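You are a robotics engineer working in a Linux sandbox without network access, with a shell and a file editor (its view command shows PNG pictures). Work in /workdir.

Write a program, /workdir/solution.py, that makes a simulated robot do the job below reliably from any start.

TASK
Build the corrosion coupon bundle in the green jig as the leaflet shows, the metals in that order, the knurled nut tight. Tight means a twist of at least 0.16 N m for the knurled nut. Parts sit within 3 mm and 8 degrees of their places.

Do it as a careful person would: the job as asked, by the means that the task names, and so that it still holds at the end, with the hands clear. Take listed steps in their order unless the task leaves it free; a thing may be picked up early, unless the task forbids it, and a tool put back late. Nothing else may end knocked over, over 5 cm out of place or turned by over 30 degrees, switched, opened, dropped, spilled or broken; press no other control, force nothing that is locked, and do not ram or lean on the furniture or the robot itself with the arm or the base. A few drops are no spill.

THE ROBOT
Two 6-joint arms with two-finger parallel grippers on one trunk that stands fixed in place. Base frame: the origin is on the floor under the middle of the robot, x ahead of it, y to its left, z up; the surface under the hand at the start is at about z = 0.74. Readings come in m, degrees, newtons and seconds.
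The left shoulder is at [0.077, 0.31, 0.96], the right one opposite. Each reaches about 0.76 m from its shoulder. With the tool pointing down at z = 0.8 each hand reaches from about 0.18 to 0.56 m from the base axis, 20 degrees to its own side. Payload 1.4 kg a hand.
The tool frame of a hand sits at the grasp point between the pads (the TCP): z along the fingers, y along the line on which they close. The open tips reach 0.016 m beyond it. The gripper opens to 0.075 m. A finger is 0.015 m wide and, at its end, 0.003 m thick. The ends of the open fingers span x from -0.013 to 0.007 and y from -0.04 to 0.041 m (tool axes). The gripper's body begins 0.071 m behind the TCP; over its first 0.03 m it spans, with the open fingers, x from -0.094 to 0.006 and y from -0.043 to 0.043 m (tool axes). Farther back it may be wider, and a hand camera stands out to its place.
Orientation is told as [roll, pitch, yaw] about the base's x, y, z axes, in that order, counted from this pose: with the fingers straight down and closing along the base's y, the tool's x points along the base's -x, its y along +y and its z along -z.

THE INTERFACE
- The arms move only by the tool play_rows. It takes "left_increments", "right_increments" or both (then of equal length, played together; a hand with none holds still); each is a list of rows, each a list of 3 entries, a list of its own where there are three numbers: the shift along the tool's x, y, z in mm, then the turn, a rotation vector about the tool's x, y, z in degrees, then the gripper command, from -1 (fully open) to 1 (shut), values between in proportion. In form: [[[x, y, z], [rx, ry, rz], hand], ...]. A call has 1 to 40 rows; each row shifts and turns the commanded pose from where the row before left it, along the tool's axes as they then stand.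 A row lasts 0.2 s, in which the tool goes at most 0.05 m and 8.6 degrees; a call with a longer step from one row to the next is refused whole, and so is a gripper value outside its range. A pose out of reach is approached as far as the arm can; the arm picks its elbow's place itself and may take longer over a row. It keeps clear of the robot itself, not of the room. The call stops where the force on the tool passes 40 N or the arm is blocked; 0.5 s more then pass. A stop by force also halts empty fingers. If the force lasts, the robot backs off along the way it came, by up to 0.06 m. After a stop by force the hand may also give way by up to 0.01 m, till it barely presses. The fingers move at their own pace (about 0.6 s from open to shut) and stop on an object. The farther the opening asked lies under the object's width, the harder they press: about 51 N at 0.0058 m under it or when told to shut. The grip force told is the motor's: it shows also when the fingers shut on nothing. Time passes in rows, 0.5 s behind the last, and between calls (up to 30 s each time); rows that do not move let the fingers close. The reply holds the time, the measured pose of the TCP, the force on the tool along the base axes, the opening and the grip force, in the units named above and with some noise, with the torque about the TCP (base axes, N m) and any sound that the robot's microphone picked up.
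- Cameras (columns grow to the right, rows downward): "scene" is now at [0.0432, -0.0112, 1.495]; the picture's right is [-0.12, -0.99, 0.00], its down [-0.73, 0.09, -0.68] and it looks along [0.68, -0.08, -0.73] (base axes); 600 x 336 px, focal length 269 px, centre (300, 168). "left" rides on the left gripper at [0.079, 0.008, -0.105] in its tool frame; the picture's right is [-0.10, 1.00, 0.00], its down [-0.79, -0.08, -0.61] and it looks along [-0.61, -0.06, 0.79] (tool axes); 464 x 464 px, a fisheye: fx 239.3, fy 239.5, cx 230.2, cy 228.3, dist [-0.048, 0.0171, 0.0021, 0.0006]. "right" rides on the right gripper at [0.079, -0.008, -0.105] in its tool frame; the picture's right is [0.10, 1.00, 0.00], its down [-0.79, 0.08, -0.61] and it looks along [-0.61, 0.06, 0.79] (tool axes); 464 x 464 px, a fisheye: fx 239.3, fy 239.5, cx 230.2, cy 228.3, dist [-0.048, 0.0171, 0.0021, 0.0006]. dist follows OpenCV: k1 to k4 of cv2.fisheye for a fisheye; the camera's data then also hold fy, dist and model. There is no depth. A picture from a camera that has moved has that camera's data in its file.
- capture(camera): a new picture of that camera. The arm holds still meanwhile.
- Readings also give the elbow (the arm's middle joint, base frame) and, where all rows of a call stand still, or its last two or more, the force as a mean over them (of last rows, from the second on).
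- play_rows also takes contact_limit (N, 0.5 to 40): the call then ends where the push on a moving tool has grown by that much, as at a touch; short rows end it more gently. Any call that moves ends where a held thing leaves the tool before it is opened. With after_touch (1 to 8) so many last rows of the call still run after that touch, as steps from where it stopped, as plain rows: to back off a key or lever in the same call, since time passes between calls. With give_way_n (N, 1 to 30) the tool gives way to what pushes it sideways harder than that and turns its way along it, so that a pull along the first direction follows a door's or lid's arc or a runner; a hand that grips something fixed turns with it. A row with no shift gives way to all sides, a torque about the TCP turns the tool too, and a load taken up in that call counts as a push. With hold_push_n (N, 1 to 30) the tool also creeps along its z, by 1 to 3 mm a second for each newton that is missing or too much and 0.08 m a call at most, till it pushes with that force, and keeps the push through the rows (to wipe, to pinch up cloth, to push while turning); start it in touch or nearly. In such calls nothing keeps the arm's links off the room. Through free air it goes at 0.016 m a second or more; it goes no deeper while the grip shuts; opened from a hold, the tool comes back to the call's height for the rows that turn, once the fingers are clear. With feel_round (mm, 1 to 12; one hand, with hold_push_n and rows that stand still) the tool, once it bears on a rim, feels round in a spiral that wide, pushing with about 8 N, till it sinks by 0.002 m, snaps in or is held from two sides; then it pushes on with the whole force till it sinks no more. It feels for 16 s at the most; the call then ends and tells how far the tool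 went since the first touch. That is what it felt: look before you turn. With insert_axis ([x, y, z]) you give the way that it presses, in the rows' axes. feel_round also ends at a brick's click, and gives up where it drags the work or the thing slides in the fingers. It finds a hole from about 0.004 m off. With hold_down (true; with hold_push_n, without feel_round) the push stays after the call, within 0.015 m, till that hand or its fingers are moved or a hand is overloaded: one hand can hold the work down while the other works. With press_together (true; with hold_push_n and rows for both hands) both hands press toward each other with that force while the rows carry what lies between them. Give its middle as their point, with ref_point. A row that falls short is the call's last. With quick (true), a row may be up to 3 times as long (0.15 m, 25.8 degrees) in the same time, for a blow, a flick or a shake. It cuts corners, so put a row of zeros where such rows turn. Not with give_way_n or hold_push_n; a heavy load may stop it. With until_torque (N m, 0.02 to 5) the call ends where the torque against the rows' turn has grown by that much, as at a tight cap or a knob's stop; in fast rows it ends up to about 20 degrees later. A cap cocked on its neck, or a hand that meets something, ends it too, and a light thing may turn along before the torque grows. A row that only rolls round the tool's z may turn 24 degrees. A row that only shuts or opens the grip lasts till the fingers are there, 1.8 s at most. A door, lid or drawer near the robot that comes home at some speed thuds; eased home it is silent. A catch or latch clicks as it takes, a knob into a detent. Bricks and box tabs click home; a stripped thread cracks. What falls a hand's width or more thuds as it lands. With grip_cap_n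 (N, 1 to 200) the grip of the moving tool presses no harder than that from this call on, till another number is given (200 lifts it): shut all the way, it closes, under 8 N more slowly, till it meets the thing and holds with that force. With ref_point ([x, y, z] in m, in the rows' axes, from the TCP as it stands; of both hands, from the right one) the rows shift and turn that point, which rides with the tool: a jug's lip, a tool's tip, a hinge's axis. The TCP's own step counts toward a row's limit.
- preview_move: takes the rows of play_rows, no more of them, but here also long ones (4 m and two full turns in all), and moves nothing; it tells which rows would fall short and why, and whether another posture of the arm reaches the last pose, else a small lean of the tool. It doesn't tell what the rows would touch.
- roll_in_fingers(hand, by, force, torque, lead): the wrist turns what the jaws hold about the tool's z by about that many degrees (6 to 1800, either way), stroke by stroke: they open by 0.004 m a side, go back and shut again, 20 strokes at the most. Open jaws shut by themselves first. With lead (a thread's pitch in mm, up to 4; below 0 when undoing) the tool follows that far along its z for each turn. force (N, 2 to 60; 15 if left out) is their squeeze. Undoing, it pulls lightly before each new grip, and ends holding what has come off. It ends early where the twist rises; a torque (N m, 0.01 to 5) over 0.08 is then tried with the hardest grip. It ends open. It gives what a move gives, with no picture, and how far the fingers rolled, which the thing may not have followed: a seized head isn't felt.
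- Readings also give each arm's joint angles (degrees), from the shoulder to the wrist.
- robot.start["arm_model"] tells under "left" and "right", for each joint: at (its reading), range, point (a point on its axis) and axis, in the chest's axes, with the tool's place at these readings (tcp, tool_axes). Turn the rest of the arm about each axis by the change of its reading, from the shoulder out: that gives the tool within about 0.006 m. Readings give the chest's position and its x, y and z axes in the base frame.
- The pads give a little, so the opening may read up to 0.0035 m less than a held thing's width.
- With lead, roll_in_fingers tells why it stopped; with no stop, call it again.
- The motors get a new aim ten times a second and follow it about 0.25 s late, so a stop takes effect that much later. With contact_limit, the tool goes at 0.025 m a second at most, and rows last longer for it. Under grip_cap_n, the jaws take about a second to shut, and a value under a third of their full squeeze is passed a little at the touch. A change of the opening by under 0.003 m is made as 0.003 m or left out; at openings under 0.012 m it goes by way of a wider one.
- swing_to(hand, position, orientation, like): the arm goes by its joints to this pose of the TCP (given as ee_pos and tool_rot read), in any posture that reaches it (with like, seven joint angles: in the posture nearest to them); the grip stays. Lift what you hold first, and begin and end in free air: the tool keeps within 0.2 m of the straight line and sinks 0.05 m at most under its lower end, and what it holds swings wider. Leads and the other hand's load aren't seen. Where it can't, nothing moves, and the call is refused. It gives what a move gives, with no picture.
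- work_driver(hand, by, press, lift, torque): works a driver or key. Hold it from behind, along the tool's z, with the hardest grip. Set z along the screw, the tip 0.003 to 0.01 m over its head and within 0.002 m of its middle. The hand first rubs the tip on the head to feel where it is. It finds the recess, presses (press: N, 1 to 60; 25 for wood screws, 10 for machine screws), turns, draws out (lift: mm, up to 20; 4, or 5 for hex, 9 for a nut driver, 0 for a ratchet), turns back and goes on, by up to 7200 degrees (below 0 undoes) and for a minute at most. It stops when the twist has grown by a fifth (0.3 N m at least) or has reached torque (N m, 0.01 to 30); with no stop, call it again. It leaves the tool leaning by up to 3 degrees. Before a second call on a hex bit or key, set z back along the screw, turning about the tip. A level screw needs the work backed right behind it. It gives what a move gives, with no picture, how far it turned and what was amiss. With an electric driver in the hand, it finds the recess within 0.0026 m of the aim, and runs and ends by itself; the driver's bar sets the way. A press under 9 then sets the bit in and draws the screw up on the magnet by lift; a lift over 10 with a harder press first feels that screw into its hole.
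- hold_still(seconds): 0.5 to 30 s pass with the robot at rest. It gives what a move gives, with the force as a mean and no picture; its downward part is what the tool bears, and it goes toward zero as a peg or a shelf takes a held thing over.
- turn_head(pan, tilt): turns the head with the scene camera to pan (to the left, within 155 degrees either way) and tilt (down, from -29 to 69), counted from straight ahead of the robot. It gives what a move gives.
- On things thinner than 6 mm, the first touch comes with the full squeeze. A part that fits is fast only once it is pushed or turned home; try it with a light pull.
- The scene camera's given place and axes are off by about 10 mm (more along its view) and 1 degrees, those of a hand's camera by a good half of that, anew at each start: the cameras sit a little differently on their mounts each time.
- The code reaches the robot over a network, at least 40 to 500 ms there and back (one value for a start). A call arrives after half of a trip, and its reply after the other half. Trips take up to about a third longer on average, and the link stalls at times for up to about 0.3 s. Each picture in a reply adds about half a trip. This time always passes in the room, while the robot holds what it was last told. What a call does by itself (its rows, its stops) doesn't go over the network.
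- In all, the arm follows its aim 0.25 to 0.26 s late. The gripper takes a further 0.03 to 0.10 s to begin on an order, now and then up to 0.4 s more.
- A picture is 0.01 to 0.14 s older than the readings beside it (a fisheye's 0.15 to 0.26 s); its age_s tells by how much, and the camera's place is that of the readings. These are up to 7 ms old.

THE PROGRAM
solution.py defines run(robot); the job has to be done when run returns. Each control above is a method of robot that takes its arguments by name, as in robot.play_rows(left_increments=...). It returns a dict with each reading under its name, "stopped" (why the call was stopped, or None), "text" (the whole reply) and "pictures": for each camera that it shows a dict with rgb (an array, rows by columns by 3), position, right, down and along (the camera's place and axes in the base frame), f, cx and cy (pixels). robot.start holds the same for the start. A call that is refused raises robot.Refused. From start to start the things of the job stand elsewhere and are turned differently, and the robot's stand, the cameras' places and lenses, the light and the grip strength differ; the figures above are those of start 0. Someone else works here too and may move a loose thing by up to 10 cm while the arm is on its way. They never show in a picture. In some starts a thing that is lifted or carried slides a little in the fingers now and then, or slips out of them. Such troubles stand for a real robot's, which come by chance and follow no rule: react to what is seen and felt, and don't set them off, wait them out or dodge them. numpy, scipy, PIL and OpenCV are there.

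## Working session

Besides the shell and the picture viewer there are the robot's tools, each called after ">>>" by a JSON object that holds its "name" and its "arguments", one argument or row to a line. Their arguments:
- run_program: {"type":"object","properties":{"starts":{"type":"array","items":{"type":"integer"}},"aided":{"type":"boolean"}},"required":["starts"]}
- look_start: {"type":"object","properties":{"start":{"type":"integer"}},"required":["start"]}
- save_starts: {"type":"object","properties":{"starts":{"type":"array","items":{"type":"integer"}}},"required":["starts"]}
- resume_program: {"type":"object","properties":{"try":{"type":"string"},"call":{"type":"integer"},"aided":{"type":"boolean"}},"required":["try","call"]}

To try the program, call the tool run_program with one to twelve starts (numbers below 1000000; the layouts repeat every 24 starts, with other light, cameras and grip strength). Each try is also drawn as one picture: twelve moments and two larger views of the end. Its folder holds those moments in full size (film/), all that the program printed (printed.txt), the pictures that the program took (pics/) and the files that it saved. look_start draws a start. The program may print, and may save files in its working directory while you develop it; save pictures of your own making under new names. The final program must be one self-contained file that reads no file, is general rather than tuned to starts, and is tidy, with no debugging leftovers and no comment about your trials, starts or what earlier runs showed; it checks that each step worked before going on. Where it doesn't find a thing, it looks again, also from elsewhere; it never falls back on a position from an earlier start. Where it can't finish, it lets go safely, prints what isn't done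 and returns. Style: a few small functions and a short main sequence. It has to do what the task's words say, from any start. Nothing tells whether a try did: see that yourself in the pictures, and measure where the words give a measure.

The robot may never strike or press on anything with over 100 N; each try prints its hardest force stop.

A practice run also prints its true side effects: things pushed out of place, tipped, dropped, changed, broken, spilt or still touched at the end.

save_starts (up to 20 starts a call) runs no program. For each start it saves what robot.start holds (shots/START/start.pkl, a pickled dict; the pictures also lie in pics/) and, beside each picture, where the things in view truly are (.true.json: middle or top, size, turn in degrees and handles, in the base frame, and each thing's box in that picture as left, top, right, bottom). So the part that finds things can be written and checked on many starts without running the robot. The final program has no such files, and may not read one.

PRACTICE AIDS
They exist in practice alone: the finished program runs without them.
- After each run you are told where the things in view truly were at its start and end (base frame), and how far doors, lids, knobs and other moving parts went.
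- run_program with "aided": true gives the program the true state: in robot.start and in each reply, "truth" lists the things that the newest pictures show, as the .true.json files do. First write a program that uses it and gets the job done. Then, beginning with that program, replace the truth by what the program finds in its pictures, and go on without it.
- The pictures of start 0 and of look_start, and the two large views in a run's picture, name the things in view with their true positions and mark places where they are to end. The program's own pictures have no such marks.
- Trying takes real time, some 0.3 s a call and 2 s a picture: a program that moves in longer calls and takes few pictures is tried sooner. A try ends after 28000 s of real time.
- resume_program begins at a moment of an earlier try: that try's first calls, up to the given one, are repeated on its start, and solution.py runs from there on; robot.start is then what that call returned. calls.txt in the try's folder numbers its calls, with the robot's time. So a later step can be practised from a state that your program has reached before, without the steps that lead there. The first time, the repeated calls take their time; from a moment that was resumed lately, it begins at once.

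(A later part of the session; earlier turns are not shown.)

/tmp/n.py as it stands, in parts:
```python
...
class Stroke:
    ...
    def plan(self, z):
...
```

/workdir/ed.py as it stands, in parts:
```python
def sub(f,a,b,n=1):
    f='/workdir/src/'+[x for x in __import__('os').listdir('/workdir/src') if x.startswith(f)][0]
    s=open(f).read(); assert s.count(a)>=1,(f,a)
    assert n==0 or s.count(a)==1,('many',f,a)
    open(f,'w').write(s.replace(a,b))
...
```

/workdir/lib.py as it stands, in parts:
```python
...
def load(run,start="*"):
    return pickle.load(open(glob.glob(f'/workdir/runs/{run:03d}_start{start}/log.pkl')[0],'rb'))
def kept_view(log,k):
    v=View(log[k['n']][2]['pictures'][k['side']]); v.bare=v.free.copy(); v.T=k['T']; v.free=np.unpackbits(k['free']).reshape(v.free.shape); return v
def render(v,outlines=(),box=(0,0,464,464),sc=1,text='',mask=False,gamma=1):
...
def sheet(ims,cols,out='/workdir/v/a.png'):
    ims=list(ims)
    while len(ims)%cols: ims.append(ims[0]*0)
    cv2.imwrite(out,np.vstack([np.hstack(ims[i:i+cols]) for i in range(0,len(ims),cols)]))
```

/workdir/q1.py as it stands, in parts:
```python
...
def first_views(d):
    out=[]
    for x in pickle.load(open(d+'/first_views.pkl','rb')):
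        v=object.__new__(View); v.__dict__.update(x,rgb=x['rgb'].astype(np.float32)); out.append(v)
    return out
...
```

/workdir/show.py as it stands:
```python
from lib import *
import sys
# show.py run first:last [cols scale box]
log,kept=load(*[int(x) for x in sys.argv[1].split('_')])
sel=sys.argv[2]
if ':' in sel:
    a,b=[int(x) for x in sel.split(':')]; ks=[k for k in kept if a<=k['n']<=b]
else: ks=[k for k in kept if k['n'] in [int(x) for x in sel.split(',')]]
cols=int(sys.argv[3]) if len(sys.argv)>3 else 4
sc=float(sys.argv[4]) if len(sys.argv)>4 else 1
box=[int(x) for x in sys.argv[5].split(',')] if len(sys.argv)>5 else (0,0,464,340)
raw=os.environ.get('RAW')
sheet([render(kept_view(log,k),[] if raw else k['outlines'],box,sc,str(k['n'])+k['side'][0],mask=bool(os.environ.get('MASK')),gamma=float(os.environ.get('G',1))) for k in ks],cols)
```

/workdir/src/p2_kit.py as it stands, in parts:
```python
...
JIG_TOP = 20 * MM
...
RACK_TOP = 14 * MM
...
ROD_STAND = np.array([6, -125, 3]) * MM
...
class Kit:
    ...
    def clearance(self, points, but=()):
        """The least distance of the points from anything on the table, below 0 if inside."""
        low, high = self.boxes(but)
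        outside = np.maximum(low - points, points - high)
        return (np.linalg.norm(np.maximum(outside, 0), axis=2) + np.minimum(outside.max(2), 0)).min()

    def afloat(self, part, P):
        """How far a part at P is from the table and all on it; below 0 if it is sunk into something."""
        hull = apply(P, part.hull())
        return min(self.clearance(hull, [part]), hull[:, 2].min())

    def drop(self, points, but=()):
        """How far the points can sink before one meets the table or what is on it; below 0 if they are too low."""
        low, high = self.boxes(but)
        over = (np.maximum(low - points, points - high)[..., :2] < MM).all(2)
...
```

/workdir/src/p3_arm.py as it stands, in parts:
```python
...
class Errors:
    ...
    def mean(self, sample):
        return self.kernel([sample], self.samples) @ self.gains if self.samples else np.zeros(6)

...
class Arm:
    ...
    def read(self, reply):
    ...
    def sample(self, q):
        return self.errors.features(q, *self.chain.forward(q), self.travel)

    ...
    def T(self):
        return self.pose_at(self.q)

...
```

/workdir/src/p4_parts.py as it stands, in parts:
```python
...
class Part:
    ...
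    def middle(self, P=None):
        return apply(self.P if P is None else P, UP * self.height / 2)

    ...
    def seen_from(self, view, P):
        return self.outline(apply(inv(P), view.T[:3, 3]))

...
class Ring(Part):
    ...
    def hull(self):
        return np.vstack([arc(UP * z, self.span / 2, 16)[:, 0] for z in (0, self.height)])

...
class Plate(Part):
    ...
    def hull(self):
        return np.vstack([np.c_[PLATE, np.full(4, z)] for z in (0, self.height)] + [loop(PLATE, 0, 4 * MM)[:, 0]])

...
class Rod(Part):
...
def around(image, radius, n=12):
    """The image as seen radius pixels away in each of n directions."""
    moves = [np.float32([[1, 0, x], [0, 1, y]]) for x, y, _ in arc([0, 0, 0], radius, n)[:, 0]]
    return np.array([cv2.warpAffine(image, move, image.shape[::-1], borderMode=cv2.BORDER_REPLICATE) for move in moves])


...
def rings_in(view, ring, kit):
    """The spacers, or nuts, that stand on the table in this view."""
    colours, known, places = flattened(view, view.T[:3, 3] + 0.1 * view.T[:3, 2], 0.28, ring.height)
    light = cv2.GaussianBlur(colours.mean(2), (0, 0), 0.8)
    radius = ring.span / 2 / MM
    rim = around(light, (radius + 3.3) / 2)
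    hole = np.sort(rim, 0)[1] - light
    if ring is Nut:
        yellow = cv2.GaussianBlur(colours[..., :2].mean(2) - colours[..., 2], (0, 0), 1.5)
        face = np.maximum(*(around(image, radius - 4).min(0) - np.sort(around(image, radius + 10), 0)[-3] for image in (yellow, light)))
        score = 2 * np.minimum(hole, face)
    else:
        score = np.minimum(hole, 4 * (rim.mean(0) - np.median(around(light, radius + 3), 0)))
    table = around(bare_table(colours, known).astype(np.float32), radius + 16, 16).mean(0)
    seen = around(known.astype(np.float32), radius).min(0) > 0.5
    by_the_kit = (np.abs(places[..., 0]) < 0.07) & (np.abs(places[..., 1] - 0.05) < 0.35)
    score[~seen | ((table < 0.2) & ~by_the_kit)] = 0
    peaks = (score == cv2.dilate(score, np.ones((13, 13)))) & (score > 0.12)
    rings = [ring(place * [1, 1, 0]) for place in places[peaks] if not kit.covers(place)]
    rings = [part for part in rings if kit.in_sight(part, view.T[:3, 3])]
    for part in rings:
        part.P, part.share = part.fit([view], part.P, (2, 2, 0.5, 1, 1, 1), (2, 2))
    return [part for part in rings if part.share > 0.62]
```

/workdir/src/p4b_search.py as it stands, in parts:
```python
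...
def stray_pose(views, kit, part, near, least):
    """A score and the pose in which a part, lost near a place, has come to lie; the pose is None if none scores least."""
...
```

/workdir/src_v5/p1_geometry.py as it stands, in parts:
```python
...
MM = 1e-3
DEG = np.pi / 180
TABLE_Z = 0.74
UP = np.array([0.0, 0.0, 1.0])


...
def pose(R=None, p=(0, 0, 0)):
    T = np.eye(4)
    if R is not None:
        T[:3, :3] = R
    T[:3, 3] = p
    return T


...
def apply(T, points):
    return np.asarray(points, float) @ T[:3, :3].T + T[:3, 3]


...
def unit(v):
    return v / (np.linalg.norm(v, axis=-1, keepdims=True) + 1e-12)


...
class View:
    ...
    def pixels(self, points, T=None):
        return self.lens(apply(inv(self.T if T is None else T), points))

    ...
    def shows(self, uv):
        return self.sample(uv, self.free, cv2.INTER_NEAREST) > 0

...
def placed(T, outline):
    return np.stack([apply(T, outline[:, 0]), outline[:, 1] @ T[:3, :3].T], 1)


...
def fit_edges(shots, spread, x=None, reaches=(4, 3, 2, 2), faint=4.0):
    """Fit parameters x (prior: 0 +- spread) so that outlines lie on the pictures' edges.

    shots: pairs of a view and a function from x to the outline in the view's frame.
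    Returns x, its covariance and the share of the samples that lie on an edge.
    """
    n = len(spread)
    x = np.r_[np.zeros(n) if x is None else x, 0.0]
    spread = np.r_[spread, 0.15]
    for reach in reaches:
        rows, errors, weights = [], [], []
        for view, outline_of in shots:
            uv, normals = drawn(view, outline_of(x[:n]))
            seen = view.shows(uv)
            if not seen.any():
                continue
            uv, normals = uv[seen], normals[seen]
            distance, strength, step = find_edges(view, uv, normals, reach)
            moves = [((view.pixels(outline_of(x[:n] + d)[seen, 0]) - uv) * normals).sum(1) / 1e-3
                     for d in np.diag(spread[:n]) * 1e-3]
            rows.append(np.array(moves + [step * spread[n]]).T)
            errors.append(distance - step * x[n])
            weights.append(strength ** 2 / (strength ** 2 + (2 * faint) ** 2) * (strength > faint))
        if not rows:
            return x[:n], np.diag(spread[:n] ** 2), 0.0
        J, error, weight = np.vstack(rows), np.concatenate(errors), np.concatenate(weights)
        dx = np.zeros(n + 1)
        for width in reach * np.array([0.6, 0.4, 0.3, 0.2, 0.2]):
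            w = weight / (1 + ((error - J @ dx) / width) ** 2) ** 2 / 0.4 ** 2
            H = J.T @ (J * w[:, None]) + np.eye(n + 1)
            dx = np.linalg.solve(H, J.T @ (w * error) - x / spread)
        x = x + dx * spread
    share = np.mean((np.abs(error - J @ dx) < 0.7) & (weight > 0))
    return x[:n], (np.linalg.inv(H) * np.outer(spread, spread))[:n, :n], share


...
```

View /workdir/v/a.png

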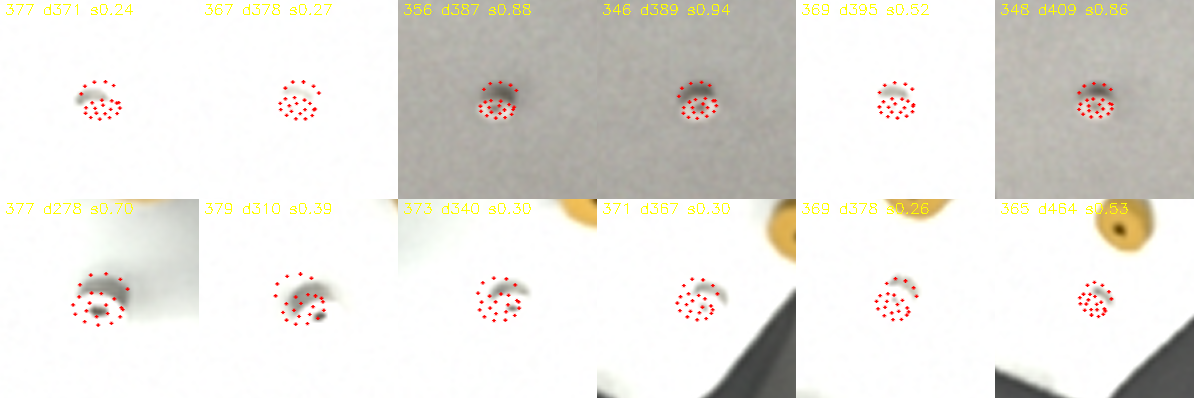

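```bash
cd /workdir && OMP_NUM_THREADS=1 RAW=1 python show.py 30_118 346,356,365,367,369,371,377,379,88,90,269,271 4 0.7 0,0,464,400; cat q2.py q1.py; ls shots | wc -l
```

```text
from lib import *
import sys
def one(d):
    try: log,kept=pickle.load(open(d+'/log.pkl','rb'))
    except Exception: return d+' no log'
    if 'pictures' not in log[0][2] or not kept or 'free' not in kept[0]: return d+' skip'
    ks=[k for k in kept if k['width']>0.07 and k['n']<=42 and k['outlines']][-14:]
    views=[kept_view(log,k) for k in ks]
    kit=Kit(); kit.loose=[Rod(ROD_STAND)]+[Plate(p,np.pi/2,'x') for p in PEGS]; NOTES.clear()
    take_stock(views,kit)
    return d+' %d views, %d spacers %d nuts\n   '%(len(views),sum(isinstance(p,Spacer) for p in kit.loose),sum(isinstance(p,Nut) for p in kit.loose))+' | '.join(n[11:12]+n[n.index('[',3):] for n in NOTES if 'stock' in n)
from multiprocessing import Pool
cv2.setNumThreads(1)
with Pool(2) as p:
    for r in p.imap(one,sorted(glob.glob('runs/021*')+glob.glob('runs/022*'))): print(r,flush=True)
from lib import *
def first_views(d):
    out=[]
    for x in pickle.load(open(d+'/first_views.pkl','rb')):
        v=object.__new__(View); v.__dict__.update(x,rgb=x['rgb'].astype(np.float32)); out.append(v)
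    return out
if __name__=='__main__':
  for s in (49,50,51,54,57,61):
    views=first_views(f'runs/022_start{s}')
    out=[]
    for part in [Rod(ROD_STAND)]+[Plate(p,np.pi/2,'p') for p in PEGS]:
        out.append(part.fit([views[k] for k in nearest(views, part.middle())], part.P, (1.5, 1.5, 1, 10, 10, 20), (3, 2, 2))[1])
    print(s,np.round(np.array(out)*100))
24
```

View /workdir/v/a.png

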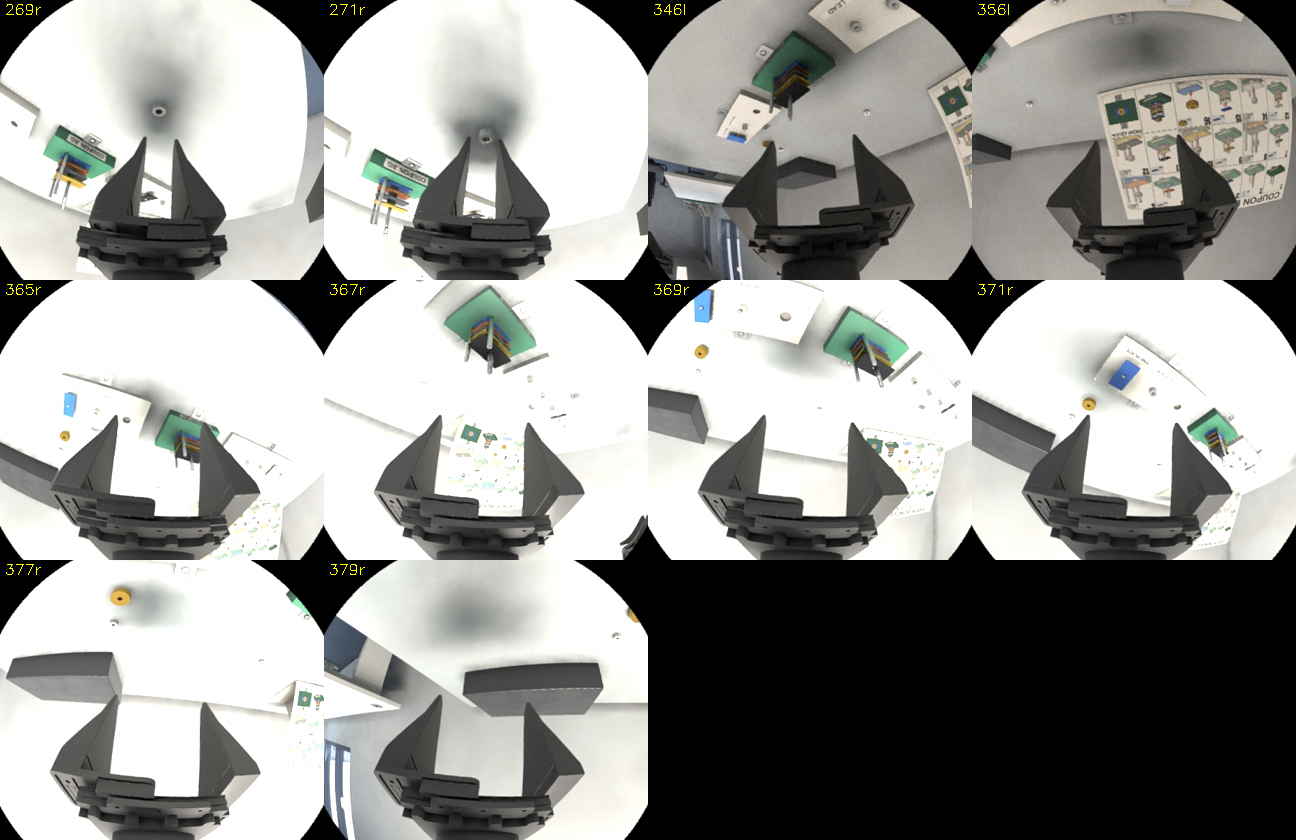

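```bash
cd /workdir && cat > t3.py <<'E'
from q1 import *
import re
seen={}
for d in sorted(glob.glob('runs/*')):
    s=int(d.split('start')[1].split('_')[0]) if 'start' in d else None
    if s in seen or not os.path.exists(d+'/first_views.pkl'): continue
    vs=first_views(d)
    if len(vs)!=14: continue
    seen[s]=d
    out=[]
    for half in (vs[:7],vs[7:]):
        out.append((int(np.mean([np.median(v.rgb[v.free>0].mean(1)) for v in half])), round(float(np.mean([(v.rgb[v.free>0].min(1)>250).mean() for v in half])),2)))
    print(d,out)
E
OMP_NUM_THREADS=1 python t3.py; du -sh runs; df -h . | tail -1
```

```text
runs/022_start49 [(189, 0.01), (207, 0.02)]
runs/022_start50 [(177, 0.01), (159, 0.0)]
runs/022_start51 [(175, 0.01), (180, 0.0)]
runs/022_start54 [(209, 0.04), (193, 0.01)]
runs/022_start57 [(159, 0.0), (162, 0.0)]
runs/022_start61 [(187, 0.01), (174, 0.0)]
runs/025_start73 [(163, 0.0), (156, 0.0)]
runs/025_start75 [(159, 0.0), (163, 0.0)]
runs/025_start78 [(194, 0.02), (186, 0.0)]
runs/025_start80 [(146, 0.0), (169, 0.0)]
runs/025_start81 [(205, 0.04), (177, 0.0)]
runs/025_start83 [(153, 0.0), (156, 0.0)]
runs/025_start84 [(144, 0.0), (169, 0.0)]
runs/025_start85 [(129, 0.0), (155, 0.0)]
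runs/025_start86 [(176, 0.0), (159, 0.0)]
runs/025_start87 [(159, 0.02), (178, 0.0)]
runs/025_start89 [(173, 0.0), (192, 0.01)]
runs/025_start92 [(187, 0.0), (179, 0.0)]
runs/030_start100 [(200, 0.09), (160, 0.0)]
runs/030_start101 [(162, 0.0), (158, 0.0)]
runs/030_start102 [(168, 0.0), (170, 0.0)]
runs/030_start103 [(150, 0.0), (149, 0.0)]
runs/030_start107 [(142, 0.0), (155, 0.0)]
runs/030_start109 [(169, 0.0), (157, 0.0)]
runs/030_start112 [(169, 0.0), (157, 0.0)]
runs/030_start114 [(237, 0.29), (180, 0.0)]
runs/030_start117 [(160, 0.0), (143, 0.0)]
runs/030_start118 [(165, 0.0), (254, 0.64)]
runs/030_start96 [(142, 0.0), (140, 0.0)]
runs/030_start98 [(143, 0.0), (151, 0.0)]
11G	runs
/dev/vda        252G   12G   70G  15% /
```

```bash
cd /workdir && grep -h "BROKEN OFF" runs/0{22,25,26,27,28,29,30}_*/notes.txt | grep -v "torque grew" | cut -c1-200 | sed 's/^\[[0-9]*\] //' | cut -c1-130 | sort | uniq -c | sort -rn | head -30; grep -v -E "^\[[0-9]+\] (locate|stock)" runs/030_start102/notes.txt | cut -c1-200 | grep -v "fit tie rod" | head -40
```

```text
      2 BROKEN OFF stopped in row 7 (right hand): the force on the tool changed by as much as was asked; the commanded pose now lies on th
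      2 BROKEN OFF stopped in row 6 (left hand): the force on the tool changed by as much as was asked; the commanded pose now lies on the
      2 BROKEN OFF stopped in row 3 (right hand): the force on the tool changed by as much as was asked; the commanded pose now lies on th
      2 BROKEN OFF stopped in row 10 (right hand): the force on the tool passed its limit at 50 N (the readings are from after the stop) (
      1 BROKEN OFF stopped in row 8 (right hand): the held thing left the tool; the commanded pose is now the measured one [ 36.5 -40.4 15
      1 BROKEN OFF stopped in row 8 (right hand): the arm was blocked (arm near the robot's body); the commanded pose is now the measured 
      1 BROKEN OFF stopped in row 7 (right hand): the held thing left the tool; the commanded pose is now the measured one [-96.   80.5 15
      1 BROKEN OFF stopped in row 6 (right hand): the held thing left the tool; the commanded pose is now the measured one [-143.2   98.4 
      1 BROKEN OFF stopped in row 6 (right hand): the force on the tool passed its limit at 44 N (the readings are from after the stop); t
      1 BROKEN OFF stopped in row 6 (right hand): the force on the tool changed by as much as was asked; the commanded pose now lies on th
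      1 BROKEN OFF stopped in row 5 (right hand): the held thing left the tool; the commanded pose is now the measured one [  1.5 168.7 15
      1 BROKEN OFF stopped in row 5 (left hand): the held thing left the tool; the commanded pose is now the measured one [  9.3 347.1 148
      1 BROKEN OFF stopped in row 4 (right hand): the held thing left the tool; the commanded pose is now the measured one [ -65.5 -111.4 
      1 BROKEN OFF stopped in row 4 (right hand): the held thing left the tool; the commanded pose is now the measured one [   6.9 -123.7 
      1 BROKEN OFF stopped in row 4 (right hand): the force on the tool changed by as much as was asked; the commanded pose now lies on th
      1 BROKEN OFF stopped in row 4 (left hand): the force on the tool changed by as much as was asked; the commanded pose now lies on the
      1 BROKEN OFF stopped in row 21 (right hand): the held thing left the tool; the commanded pose is now the measured one [-147.4  136.5
      1 BROKEN OFF stopped in row 2 (right hand): the force on the tool changed by as much as was asked; the commanded pose now lies on th
      1 BROKEN OFF stopped in row 18 (right hand): the held thing left the tool; the commanded pose is now the measured one [-10.8  -1.2 1
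      1 BROKEN OFF stopped in row 17 (right hand): the held thing left the tool; the commanded pose is now the measured one [-165.    91.4
      1 BROKEN OFF stopped in row 10 (right hand): the force on the tool passed its limit at 49 N (the readings are from after the stop) (
      1 BROKEN OFF stopped in row 1 (right hand): the force on the tool passed its limit at 51 N (the readings are from after the stop); t
      1 BROKEN OFF ontact_force: [0.1, -0.6, 0.4]
      1 BROKEN OFF : [0.1072, -0.214, 1.2121]
      1 BROKEN OFF : [0.0558, -0.3062, 1.2232]
      1 BROKEN OFF : [0.0551, -0.3081, 1.222]
      1 BROKEN OFF : [0.0541, -0.309, 1.2221]
      1 BROKEN OFF 22.6, 12.4, 132.1, 45.4]
      1 BROKEN OFF 0.054, -0.3091, 1.2219]
      1 BROKEN OFF .0541, -0.3098, 1.2219]
[7] mount 0.99 [ -0.5  -2.6 -13.2 -15.1  -6.6   4.1]
[12] mount 0.99 [  7.7   5.2  -1.   -0.9   1.7 -12.4]
[42] colours [-4.2 -2.7 33.6 -5.2 11.6] [-10.1  -9.2  40.4  -4.2  58.6] [ -48.6 -121.5  -33.9    9.8  -15.5]
[42] fit spacer 0.3 [ 0.5  1.  -0.   0.  -0.  -0. ]
[42] fit spacer 0.91 [-0.3  0.4 -0.   0.   0.   0. ]
[42] fit spacer 1.0 [ 0.3 -0.1  0.1  0.  -0.  -0. ]
[42] fit spacer 0.92 [ 0.5  0.3 -0.   0.   0.   0. ]
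[42] fit spacer 0.97 [ 0.2  0.  -0.1 -0.   0.   0. ]
[42] fit spacer 0.42 [ 0.7  0.6  0.1  0.  -0.  -0. ]
[42] fit spacer 0.79 [ 0.3 -0.  -0.  -0.  -0.   0. ]
[42] fit spacer 0.85 [-0.3 -0.2 -0.  -0.  -0.   0. ]
[42] fit spacer 0.83 [ 0.3  0.4 -0.  -0.   0.   0. ]
[42] fit spacer 0.48 [ 1.2  1.4 -0.  -0.  -0.   0. ]
[42] fit spacer 0.53 [-0.   0.5  0.  -0.  -0.  -0. ]
[42] fit spacer 0.92 [-0.   0.6 -0.   0.  -0.   0. ]
[42] fit spacer 0.91 [ 0.3 -0.1 -0.1 -0.  -0.  -0. ]
[42] fit spacer 0.32 [ 0.3 -0.5 -0.   0.   0.  -0. ]
[42] fit spacer 0.86 [ 0.2  1.2 -0.1 -0.  -0.   0. ]
[42] fit spacer 0.95 [ 0.5 -0.3 -0.  -0.   0.  -0. ]
[42] fit spacer 0.94 [ 0.4  0.3 -0.   0.  -0.   0. ]
[42] fit spacer 0.97 [ 0.6 -0.4 -0.   0.  -0.   0. ]
[42] fit spacer 0.5 [ 0.2 -1.3 -0.  -0.   0.  -0. ]
[42] fit spacer 0.95 [ 0.1 -0.1 -0.  -0.  -0.  -0. ]
[42] fit spacer 0.88 [ 0.4  0.3 -0.   0.  -0.   0. ]
[42] fit spacer 0.94 [-0.5 -0.1  0.   0.  -0.  -0. ]
[42] fit knurled nut 0.44 [ 0.3 -0.2 -0.   0.   0.  -0. ]
[42] fit knurled nut 0.73 [ 0.7 -0.1 -0.   0.   0.   0. ]
[42] fit spacer 0.82 [ 0.5  0.1  0.   0.  -0.  -0. ]
[42] fit spacer 0.88 [ 0.1  0.1  0.   0.  -0.  -0. ]
[42] fit spacer 0.95 [ 0.4  0.   0.1  0.  -0.   0. ]
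[42] fit spacer 0.92 [-0.3  0.2  0.   0.   0.  -0. ]
[42] fit spacer 0.91 [ 0.1  0.3  0.   0.  -0.   0. ]
[42] fit spacer 0.94 [ 0.5  0.2  0.   0.  -0.  -0. ]
[42] fit spacer 0.82 [-0.2  0.7  0.   0.  -0.   0. ]
[42] fit spacer 0.68 [ 0.   0.2  0.   0.  -0.  -0. ]
[42] fit spacer 0.97 [ 0.5  0.1  0.   0.  -0.   0. ]
[42] fit spacer 0.92 [ 0.3  0.7  0.1  0.  -0.   0. ]
[42] fit spacer 0.94 [ 0.   0.1  0.1  0.  -0.  -0. ]
[42] fit knurled nut 0.94 [-0.4 -0.5 -0.   0.   0.  -0. ]
[42] CHECKPOINT 77
```

```bash
cd /workdir && grep -v -E "^\[[0-9]+\] (locate|stock|fit)" runs/030_start102/notes.txt | cut -c1-220 | head -40; grep -h "force on the tool passed" runs/0{22,25,26,27,28,29,30}_*/notes.txt -l; cat ev.py
```

```text
[7] mount 0.99 [ -0.5  -2.6 -13.2 -15.1  -6.6   4.1]
[12] mount 0.99 [  7.7   5.2  -1.   -0.9   1.7 -12.4]
[42] colours [-4.2 -2.7 33.6 -5.2 11.6] [-10.1  -9.2  40.4  -4.2  58.6] [ -48.6 -121.5  -33.9    9.8  -15.5]
[42] CHECKPOINT 77
[42] PLAN tie rod [   6. -125.    3.] right 10 lean/yaw/end [ 9. 15. 15.] 6 False
[46] hover [ 0.8 -0.6  0.1 -2.2 -1.4 -8.7]
[48] gripped 4.8 1.0 [  -1.  -126.5   73.5] [   6. -125.    3.]
[49] hold 0.65 [10.1  0.2 84.5] true-est tie r [ 0.2  0.3 -0.4] tilt 0
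[51] BROKEN OFF stopped in row 4 (right hand): the held thing left the tool; the commanded pose is now the measured one [   6.9 -123.7  202.5] [ 9.8 45.5 48.7 75.5 89.6 -5.7]
[51] LOST tie rod 0.0 [   6.9 -123.7  202.5]
[83] NEIGHBOURS [('end plate', np.float64(0.72)), ('spacer', np.float64(0.9))]
[83] STILL tie rod 0.31
[83] SEARCH 0.14 [ -34. -131.   17.]
[83] FOUND tie rod [ -33.8 -130.9   17.3] axis [98. 19.  5.] true-est tie r [-0.2  0.9 -0.3] tilt 90
[83] FERRY tie rod [ -79.8 -139.7   15.1] right 130 lean/yaw/end [ 6.  10.9  0. ] 6 True
[87] GONE tie rod [ -79.3 -140.2   15.3] 0.328125
[119] NEIGHBOURS [('end plate', np.float64(0.73))]
[119] STILL tie rod 0.5
[119] SEARCH 0.08 [ -64. -150.   44.]
[191] NEIGHBOURS [('end plate', np.float64(0.7))]
[191] STILL tie rod 0.46
[191] SEARCH 0.09 [ -69. -149.   47.]
[263] NEIGHBOURS [('end plate', np.float64(0.71))]
[263] STILL tie rod 0.49
[263] SEARCH 0.10 [ -33. -131.   16.] 0.09 [ -33. -130.   16.]
[263] TROUBLE no tie rod was found where the fingers can take it
runs/022_start50/notes.txt
runs/022_start61/notes.txt
runs/030_start96/notes.txt
# replays the searches of a run offline:  ev.py run [start...]
from q1 import *
import re,sys,time
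def events(run,s):
    d=f'runs/{run:03d}_start{s}'; out=[]; cp=None; plan=None; near=None
    for l in open(d+'/notes.txt'):
        m=re.match(r'\[(\d+)\] (\w+)',l)
        if not m: continue
        n,k=int(m[1]),m[2]
        vec=lambda: np.array([float(x) for x in re.findall(r'\[([-\d. e]+)\]',l[m.end():])[0].split()])*MM
        if k=='CHECKPOINT': cp,plan=n,None
        if k in('PLAN','FERRY'):
            if plan is None: plan=vec()
            near=vec()
        if k in('INJECT','LOST'): near=vec()
        if k=='STILL': out.append((run,s,n,cp,plan,near))
    return out
_L={}
def setup(e):
    run,s,n,cp,plan,near=e; d=f'runs/{run:03d}_start{s}'
    if (run,s) not in _L: _L.clear(); _L[run,s]=load(run,s)
    log,kept=_L[run,s]
    arms,kit,steps,w=restore(f'{d}/cp_{cp}.pkl',None); kit.first_views=first_views(d)
    part=min(kit.loose,key=lambda p:np.linalg.norm(p.P[:3,3]-plan)); kit.loose.remove(part)
    fv=kit.first_views; P0=Rod(ROD_STAND).P if isinstance(part,Rod) else part.P
    if not hasattr(part,'colour'): part.colour=part.shade([fv[k] for k in nearest(fv,part.middle())],part.P)
    ks=[k for k in kept if k['n']<=n][-14:]
    views=[kept_view(log,k) for k in ks]
    rod=[t for l in log for t in l[2].get('truth') or [] if t['name']=='tie rod'][0]
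    jig=np.array([0.505,round((rod['centre'][1]+0.125)/0.05)*0.05,0.74])
    truth={tuple(t['centre']):t for k in ks for t in log[k['n']][2].get('truth') or [] if t['name']==part.name}
    truth=[(np.array(c)-jig,t.get('tilt')) for c,t in truth.items()]
    known=[p.middle() for p in kit.loose+kit.built]
    truth=[t for t in truth if all(np.linalg.norm(t[0]-k)>0.005 for k in known)]
    return arms,kit,part,views,near,truth
def one(e):
    arms,kit,part,views,near,truth=setup(e); t=time.time()
    P=stray_pose(views,kit,part,near); t=time.time()-t
    f=sorted(FOUND,key=lambda f:-f[0]*f[1]); s='%d/%d %s'%(e[1],e[2],part.name[:6])
    if P is None: return s+' NONE true '+str([(np.round(a/MM),b) for a,b in truth])
    lay_down(kit,part,P); mid=part.middle()
    other=[g for g in f if np.linalg.norm(part.middle(g[3])-mid)>0.012][:1]
    s+=' %.2f next %s at %s t%.0f'%(f[0][0]*f[0][1],['%.2f %s'%(g[0]*g[1],np.round(part.middle(g[3])/MM)) for g in other],np.round(mid/MM),np.degrees(np.arccos(part.P[2,2])))
    if truth: tr=min(truth,key=lambda t:np.linalg.norm(t[0]-mid)); s+=' err %s t%s'%(np.round((mid-tr[0])/MM,1),tr[1])
    s+=' %.0fs | '%t
    kit.loose.append(part); t=time.time()
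    plan=plan_to_jig(arms,kit,part)
    if plan.cost==np.inf: plan=plan_to_middle(arms,kit,part)
    if plan.cost==np.inf: return s+'NO PLAN'
    T=plan.T
    return s+'%s %s c%.0f lean %.0f yaw %.0f span %.0f %.0fs'%('ferry' if plan.yaw is None else 'direct',plan.arm.side[0],plan.cost,np.degrees(np.arctan2(-T[2,0],-T[2,2])),np.degrees(np.arctan2(-T[0,1],T[1,1])),plan.span/MM,time.time()-t)
if __name__=='__main__':
    from multiprocessing import Pool
    cv2.setNumThreads(1)
    run=int(sys.argv[1]); E=[]
    for a in sys.argv[2:]:
        s,*ns=a.split(':'); E+=[e for e in events(run,int(s)) if not ns or str(e[2]) in ns[0].split(',')]
    with Pool(2) as p:
        for r in p.imap(one,E): print(r,flush=True)
```

```bash
cd /workdir && cat > t4.py <<'E'
from lib import *
log,kept=load(30,102)
P=pose(np.c_[unit(np.cross(UP,[.98,.19,.05])),np.cross([.98,.19,.05],unit(np.cross(UP,[.98,.19,.05]))),unit(np.array([.98,.19,.05]))],np.array([-79.8,-139.7,15.1])*MM)
rod=Rod(ROD_STAND); p=rod.middle(P)
vs=[(k['n'],kept_view(log,k)) for k in kept if 53<=k['n']<=87]
vs=[(n,v) for n,v in vs if v.shows(v.pixels(p))]
vs.sort(key=lambda nv:np.linalg.norm(nv[1].T[:3,3]-p))
ims=[]
for n,v in vs[:6]:
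    c=v.pixels(p); d=np.linalg.norm(v.T[:3,3]-p); h=16/d
    o=v.pixels(placed(P,rod.seen_from(v,P))[:,0])
    for oo in ([],[o]):
        ims.append(render(v,oo,np.r_[c-h,c+h],160/h,"%d d%d"%(n,d*1000),mask=bool(oo))[:318,:318])
sheet(ims,4)
E
OMP_NUM_THREADS=1 python t4.py; grep -h -B3 -A3 "force on the tool passed" runs/022_start{50,61}/notes.txt | cut -c1-260
```

```text
[488] locate 1 0.86 [  2.    1.3   5.7   6.  -10.6   0.6] [1.2 1.3 1.3] [0.1 0.1 0.1]
[488] fit end plate 0.54 [ 0.1  0.3 -0.9  2.5 11.   1.4]
[488] hover [  9.6   5.8  14.6  32.2 -41.7  -1.2]
[489] BROKEN OFF stopped in row 6 (right hand): the force on the tool passed its limit at 44 N (the readings are from after the stop); the commanded pose is now the measured one [  9.9 -58.1  42.9] [ 31.1  68.   45.6  61.8  90.1 -56.3]
[490] gripped 33.8 12.0 [  6.4 -63.6  26.9] [ -1.8 -68.9  -1.3]
[496] locate 0 0.92 [ 0.3  0.1  0.2 -0.2  1.7 -0.5] [2.4 2.2 2.2] [0.4 0.4 0.6]
[498] locate 0 0.89 [-0.6 -1.6 -0.  -0.7  0.1 -4.3] [2.1 2.3 2.4] [0.4 0.1 0.2]
--
[331] locate 0 0.87 [-0.1 -0.3 -0.1 -0.1  1.4  3.4] [2.4 2.2 2.3] [0.5 0.4 0.2]
[331] fit tie rod 0.7 [-0.3  0.1  0.1  0.7  8.4  0. ]
[331] hover [-1.5  1.3 -0.9  0.1  6.3 -5.4]
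[333] BROKEN OFF stopped in row 1 (right hand): the force on the tool passed its limit at 51 N (the readings are from after the stop); the commanded pose is now the measured one [-82.8 -85.6  16.6] [ 18.2  26.6 146.8 -42.   89.6   0.4]
[333] gripped 10.8 -2.6 [-77.3 -83.9   1.7] [-16.8 -62.2   6.7]
[339] locate 0 0.89 [-0.  -0.7  0.6  1.8  2.8 -0.2] [2.4 2.2 2.3] [0.5 0.5 0.9]
[341] locate 0 0.9 [0.4 0.7 0.3 0.1 0.5 0.7] [2.1 2.3 2.4] [0.4 0.2 0.3]
```

View /workdir/v/a.png

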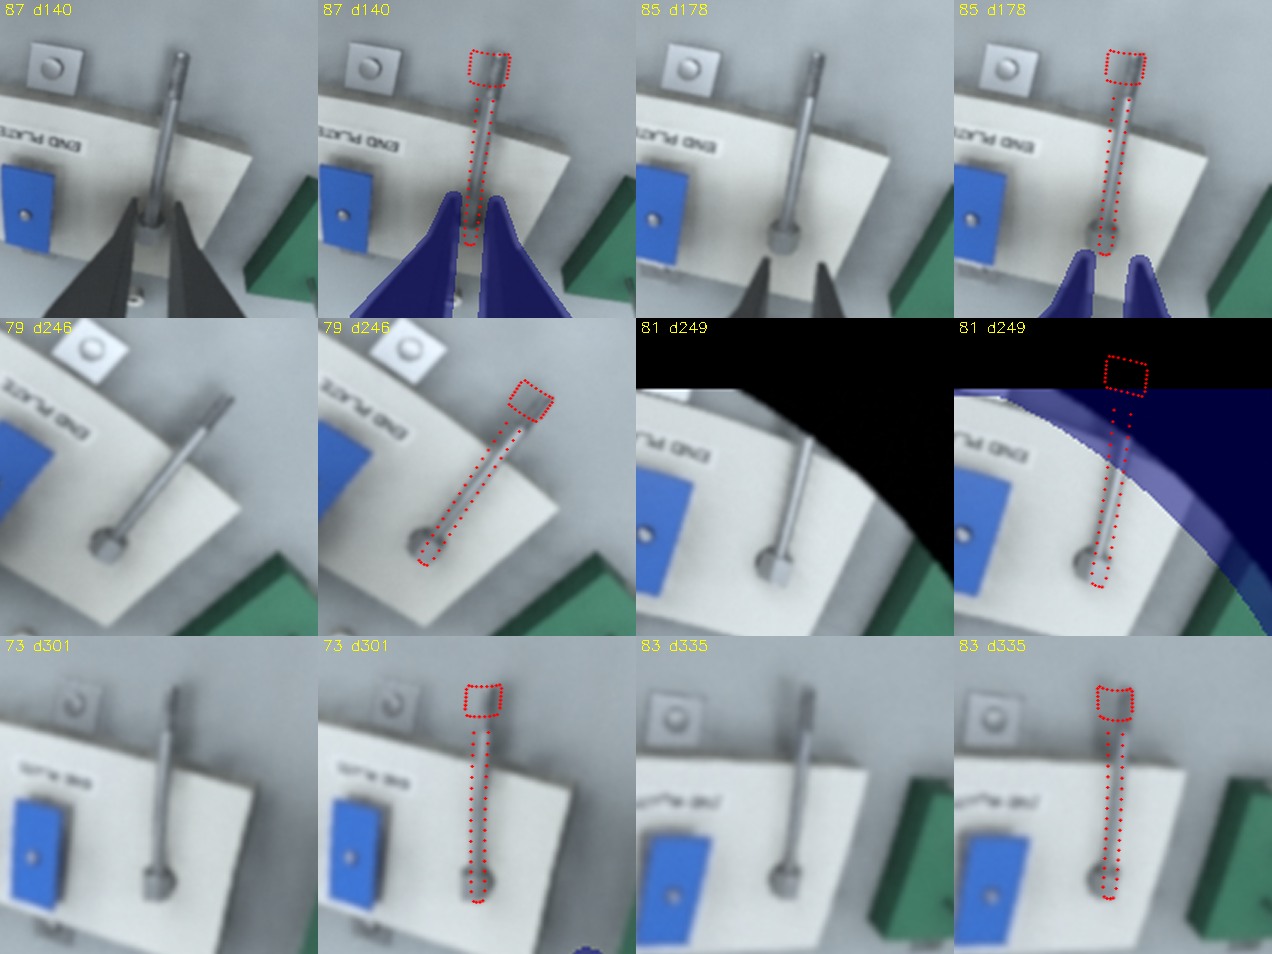

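```bash
cd /workdir && cp -r src src_v6 && cat ed.py && cat > e1.py <<'E'
from ed import *
# washed-out parts of a picture do not count against a fit
sub('p1','''    Returns x, its covariance and the share of the samples that lie on an edge.
''','''    Returns x, its covariance and the share of the samples that lie on an edge (of those not lost in glare).
''')
sub('p1','''        rows, errors, weights = [], [], []
''','''        rows, errors, weights, glare = [], [], [], []
''')
sub('p1','''            weights.append(strength ** 2 / (strength ** 2 + (2 * faint) ** 2) * (strength > faint))
''','''            weights.append(strength ** 2 / (strength ** 2 + (2 * faint) ** 2) * (strength > faint))
            glare.append(view.sample([uv - 1.5 * normals, uv + 1.5 * normals]).min((0, 2)) > GLARE)
''')
sub('p1','''    share = np.mean((np.abs(error - J @ dx) < 0.7) & (weight > 0))
''','''    on_edge = (np.abs(error - J @ dx) < 0.7) & (weight > 0)
    share = on_edge.mean() / max(0.5, np.mean(on_edge | ~np.concatenate(glare)))
''')
sub('p1','''TABLE_Z = 0.74
''','''TABLE_Z = 0.74
GLARE = 245
''')
sub('p4_','''        score = np.minimum(hole, 4 * (rim.mean(0) - np.median(around(light, radius + 3), 0)))
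''','''        ground = np.median(around(light, radius + 3), 0)
        score = np.where(ground > np.log(GLARE + 10), hole, np.minimum(hole, 4 * (rim.mean(0) - ground)))
''')
# the holes of the stand and the pocket
sub('p2','''        hull = apply(P, part.hull())
        return min(self.clearance(hull, [part]), hull[:, 2].min())
''','''        hull = apply(P, part.hull())
        for hole, top in ((ROD_STAND[:2], RACK_TOP), (0, JIG_TOP)):
            inside = np.linalg.norm(hull[:, :2] - hole, axis=1) < 10 * MM
            hull[inside, 2] = np.maximum(hull[inside, 2], top)
        return min(self.clearance(hull, [part]), hull[:, 2].min())
''')
E
python e1.py && python - <<'E'
s=open('/workdir/ev.py').read()
s=s.replace("P=stray_pose(views,kit,part,near);","P=stray_pose(views,kit,part,near,0.05)[1];")
s=s.replace("    if plan.cost==np.inf: return s+'NO PLAN'","    if plan.cost==np.inf: return s+'NO PLAN'")
open('/workdir/ev.py','w').write(s)
E
OMP_NUM_THREADS=1 python ev.py 30 102
```

```text
def sub(f,a,b,n=1):
    f='/workdir/src/'+[x for x in __import__('os').listdir('/workdir/src') if x.startswith(f)][0]
    s=open(f).read(); assert s.count(a)>=1,(f,a)
    assert n==0 or s.count(a)==1,('many',f,a)
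    open(f,'w').write(s.replace(a,b))
def between(f,a,b,new):
    f='/workdir/src/'+[x for x in __import__('os').listdir('/workdir/src') if x.startswith(f)][0]
    s=open(f).read(); i=s.index(a); j=len(s) if b is None else s.index(b,i+1)
    open(f,'w').write(s[:i]+new+s[j:])
102/83 tie ro 0.16 next ['0.02 [-71. -17.  78.]'] at [ -35. -130.   18.] t87 err [-0.9 -0.2  1.2] t90 15s | ferry r c31 lean 36 yaw 8 span 6 9s
102/119 tie ro 0.18 next ['0.09 [ -54. -147.   46.]'] at [ -34. -130.   17.] t89 err [-0.4 -0.3  0.5] t90 14s | ferry r c40 lean 36 yaw 8 span 6 14s
102/191 tie ro 0.18 next [] at [ -35. -130.   17.] t89 err [-0.6  0.2  0.5] t90 13s | ferry r c38 lean 36 yaw 7 span 6 13s
102/263 tie ro 0.21 next ['0.08 [ -53. -148.   46.]'] at [ -35. -130.   18.] t88 err [-0.6 -0.3  0.8] t90 13s | ferry r c35 lean 36 yaw 8 span 6 11s
```

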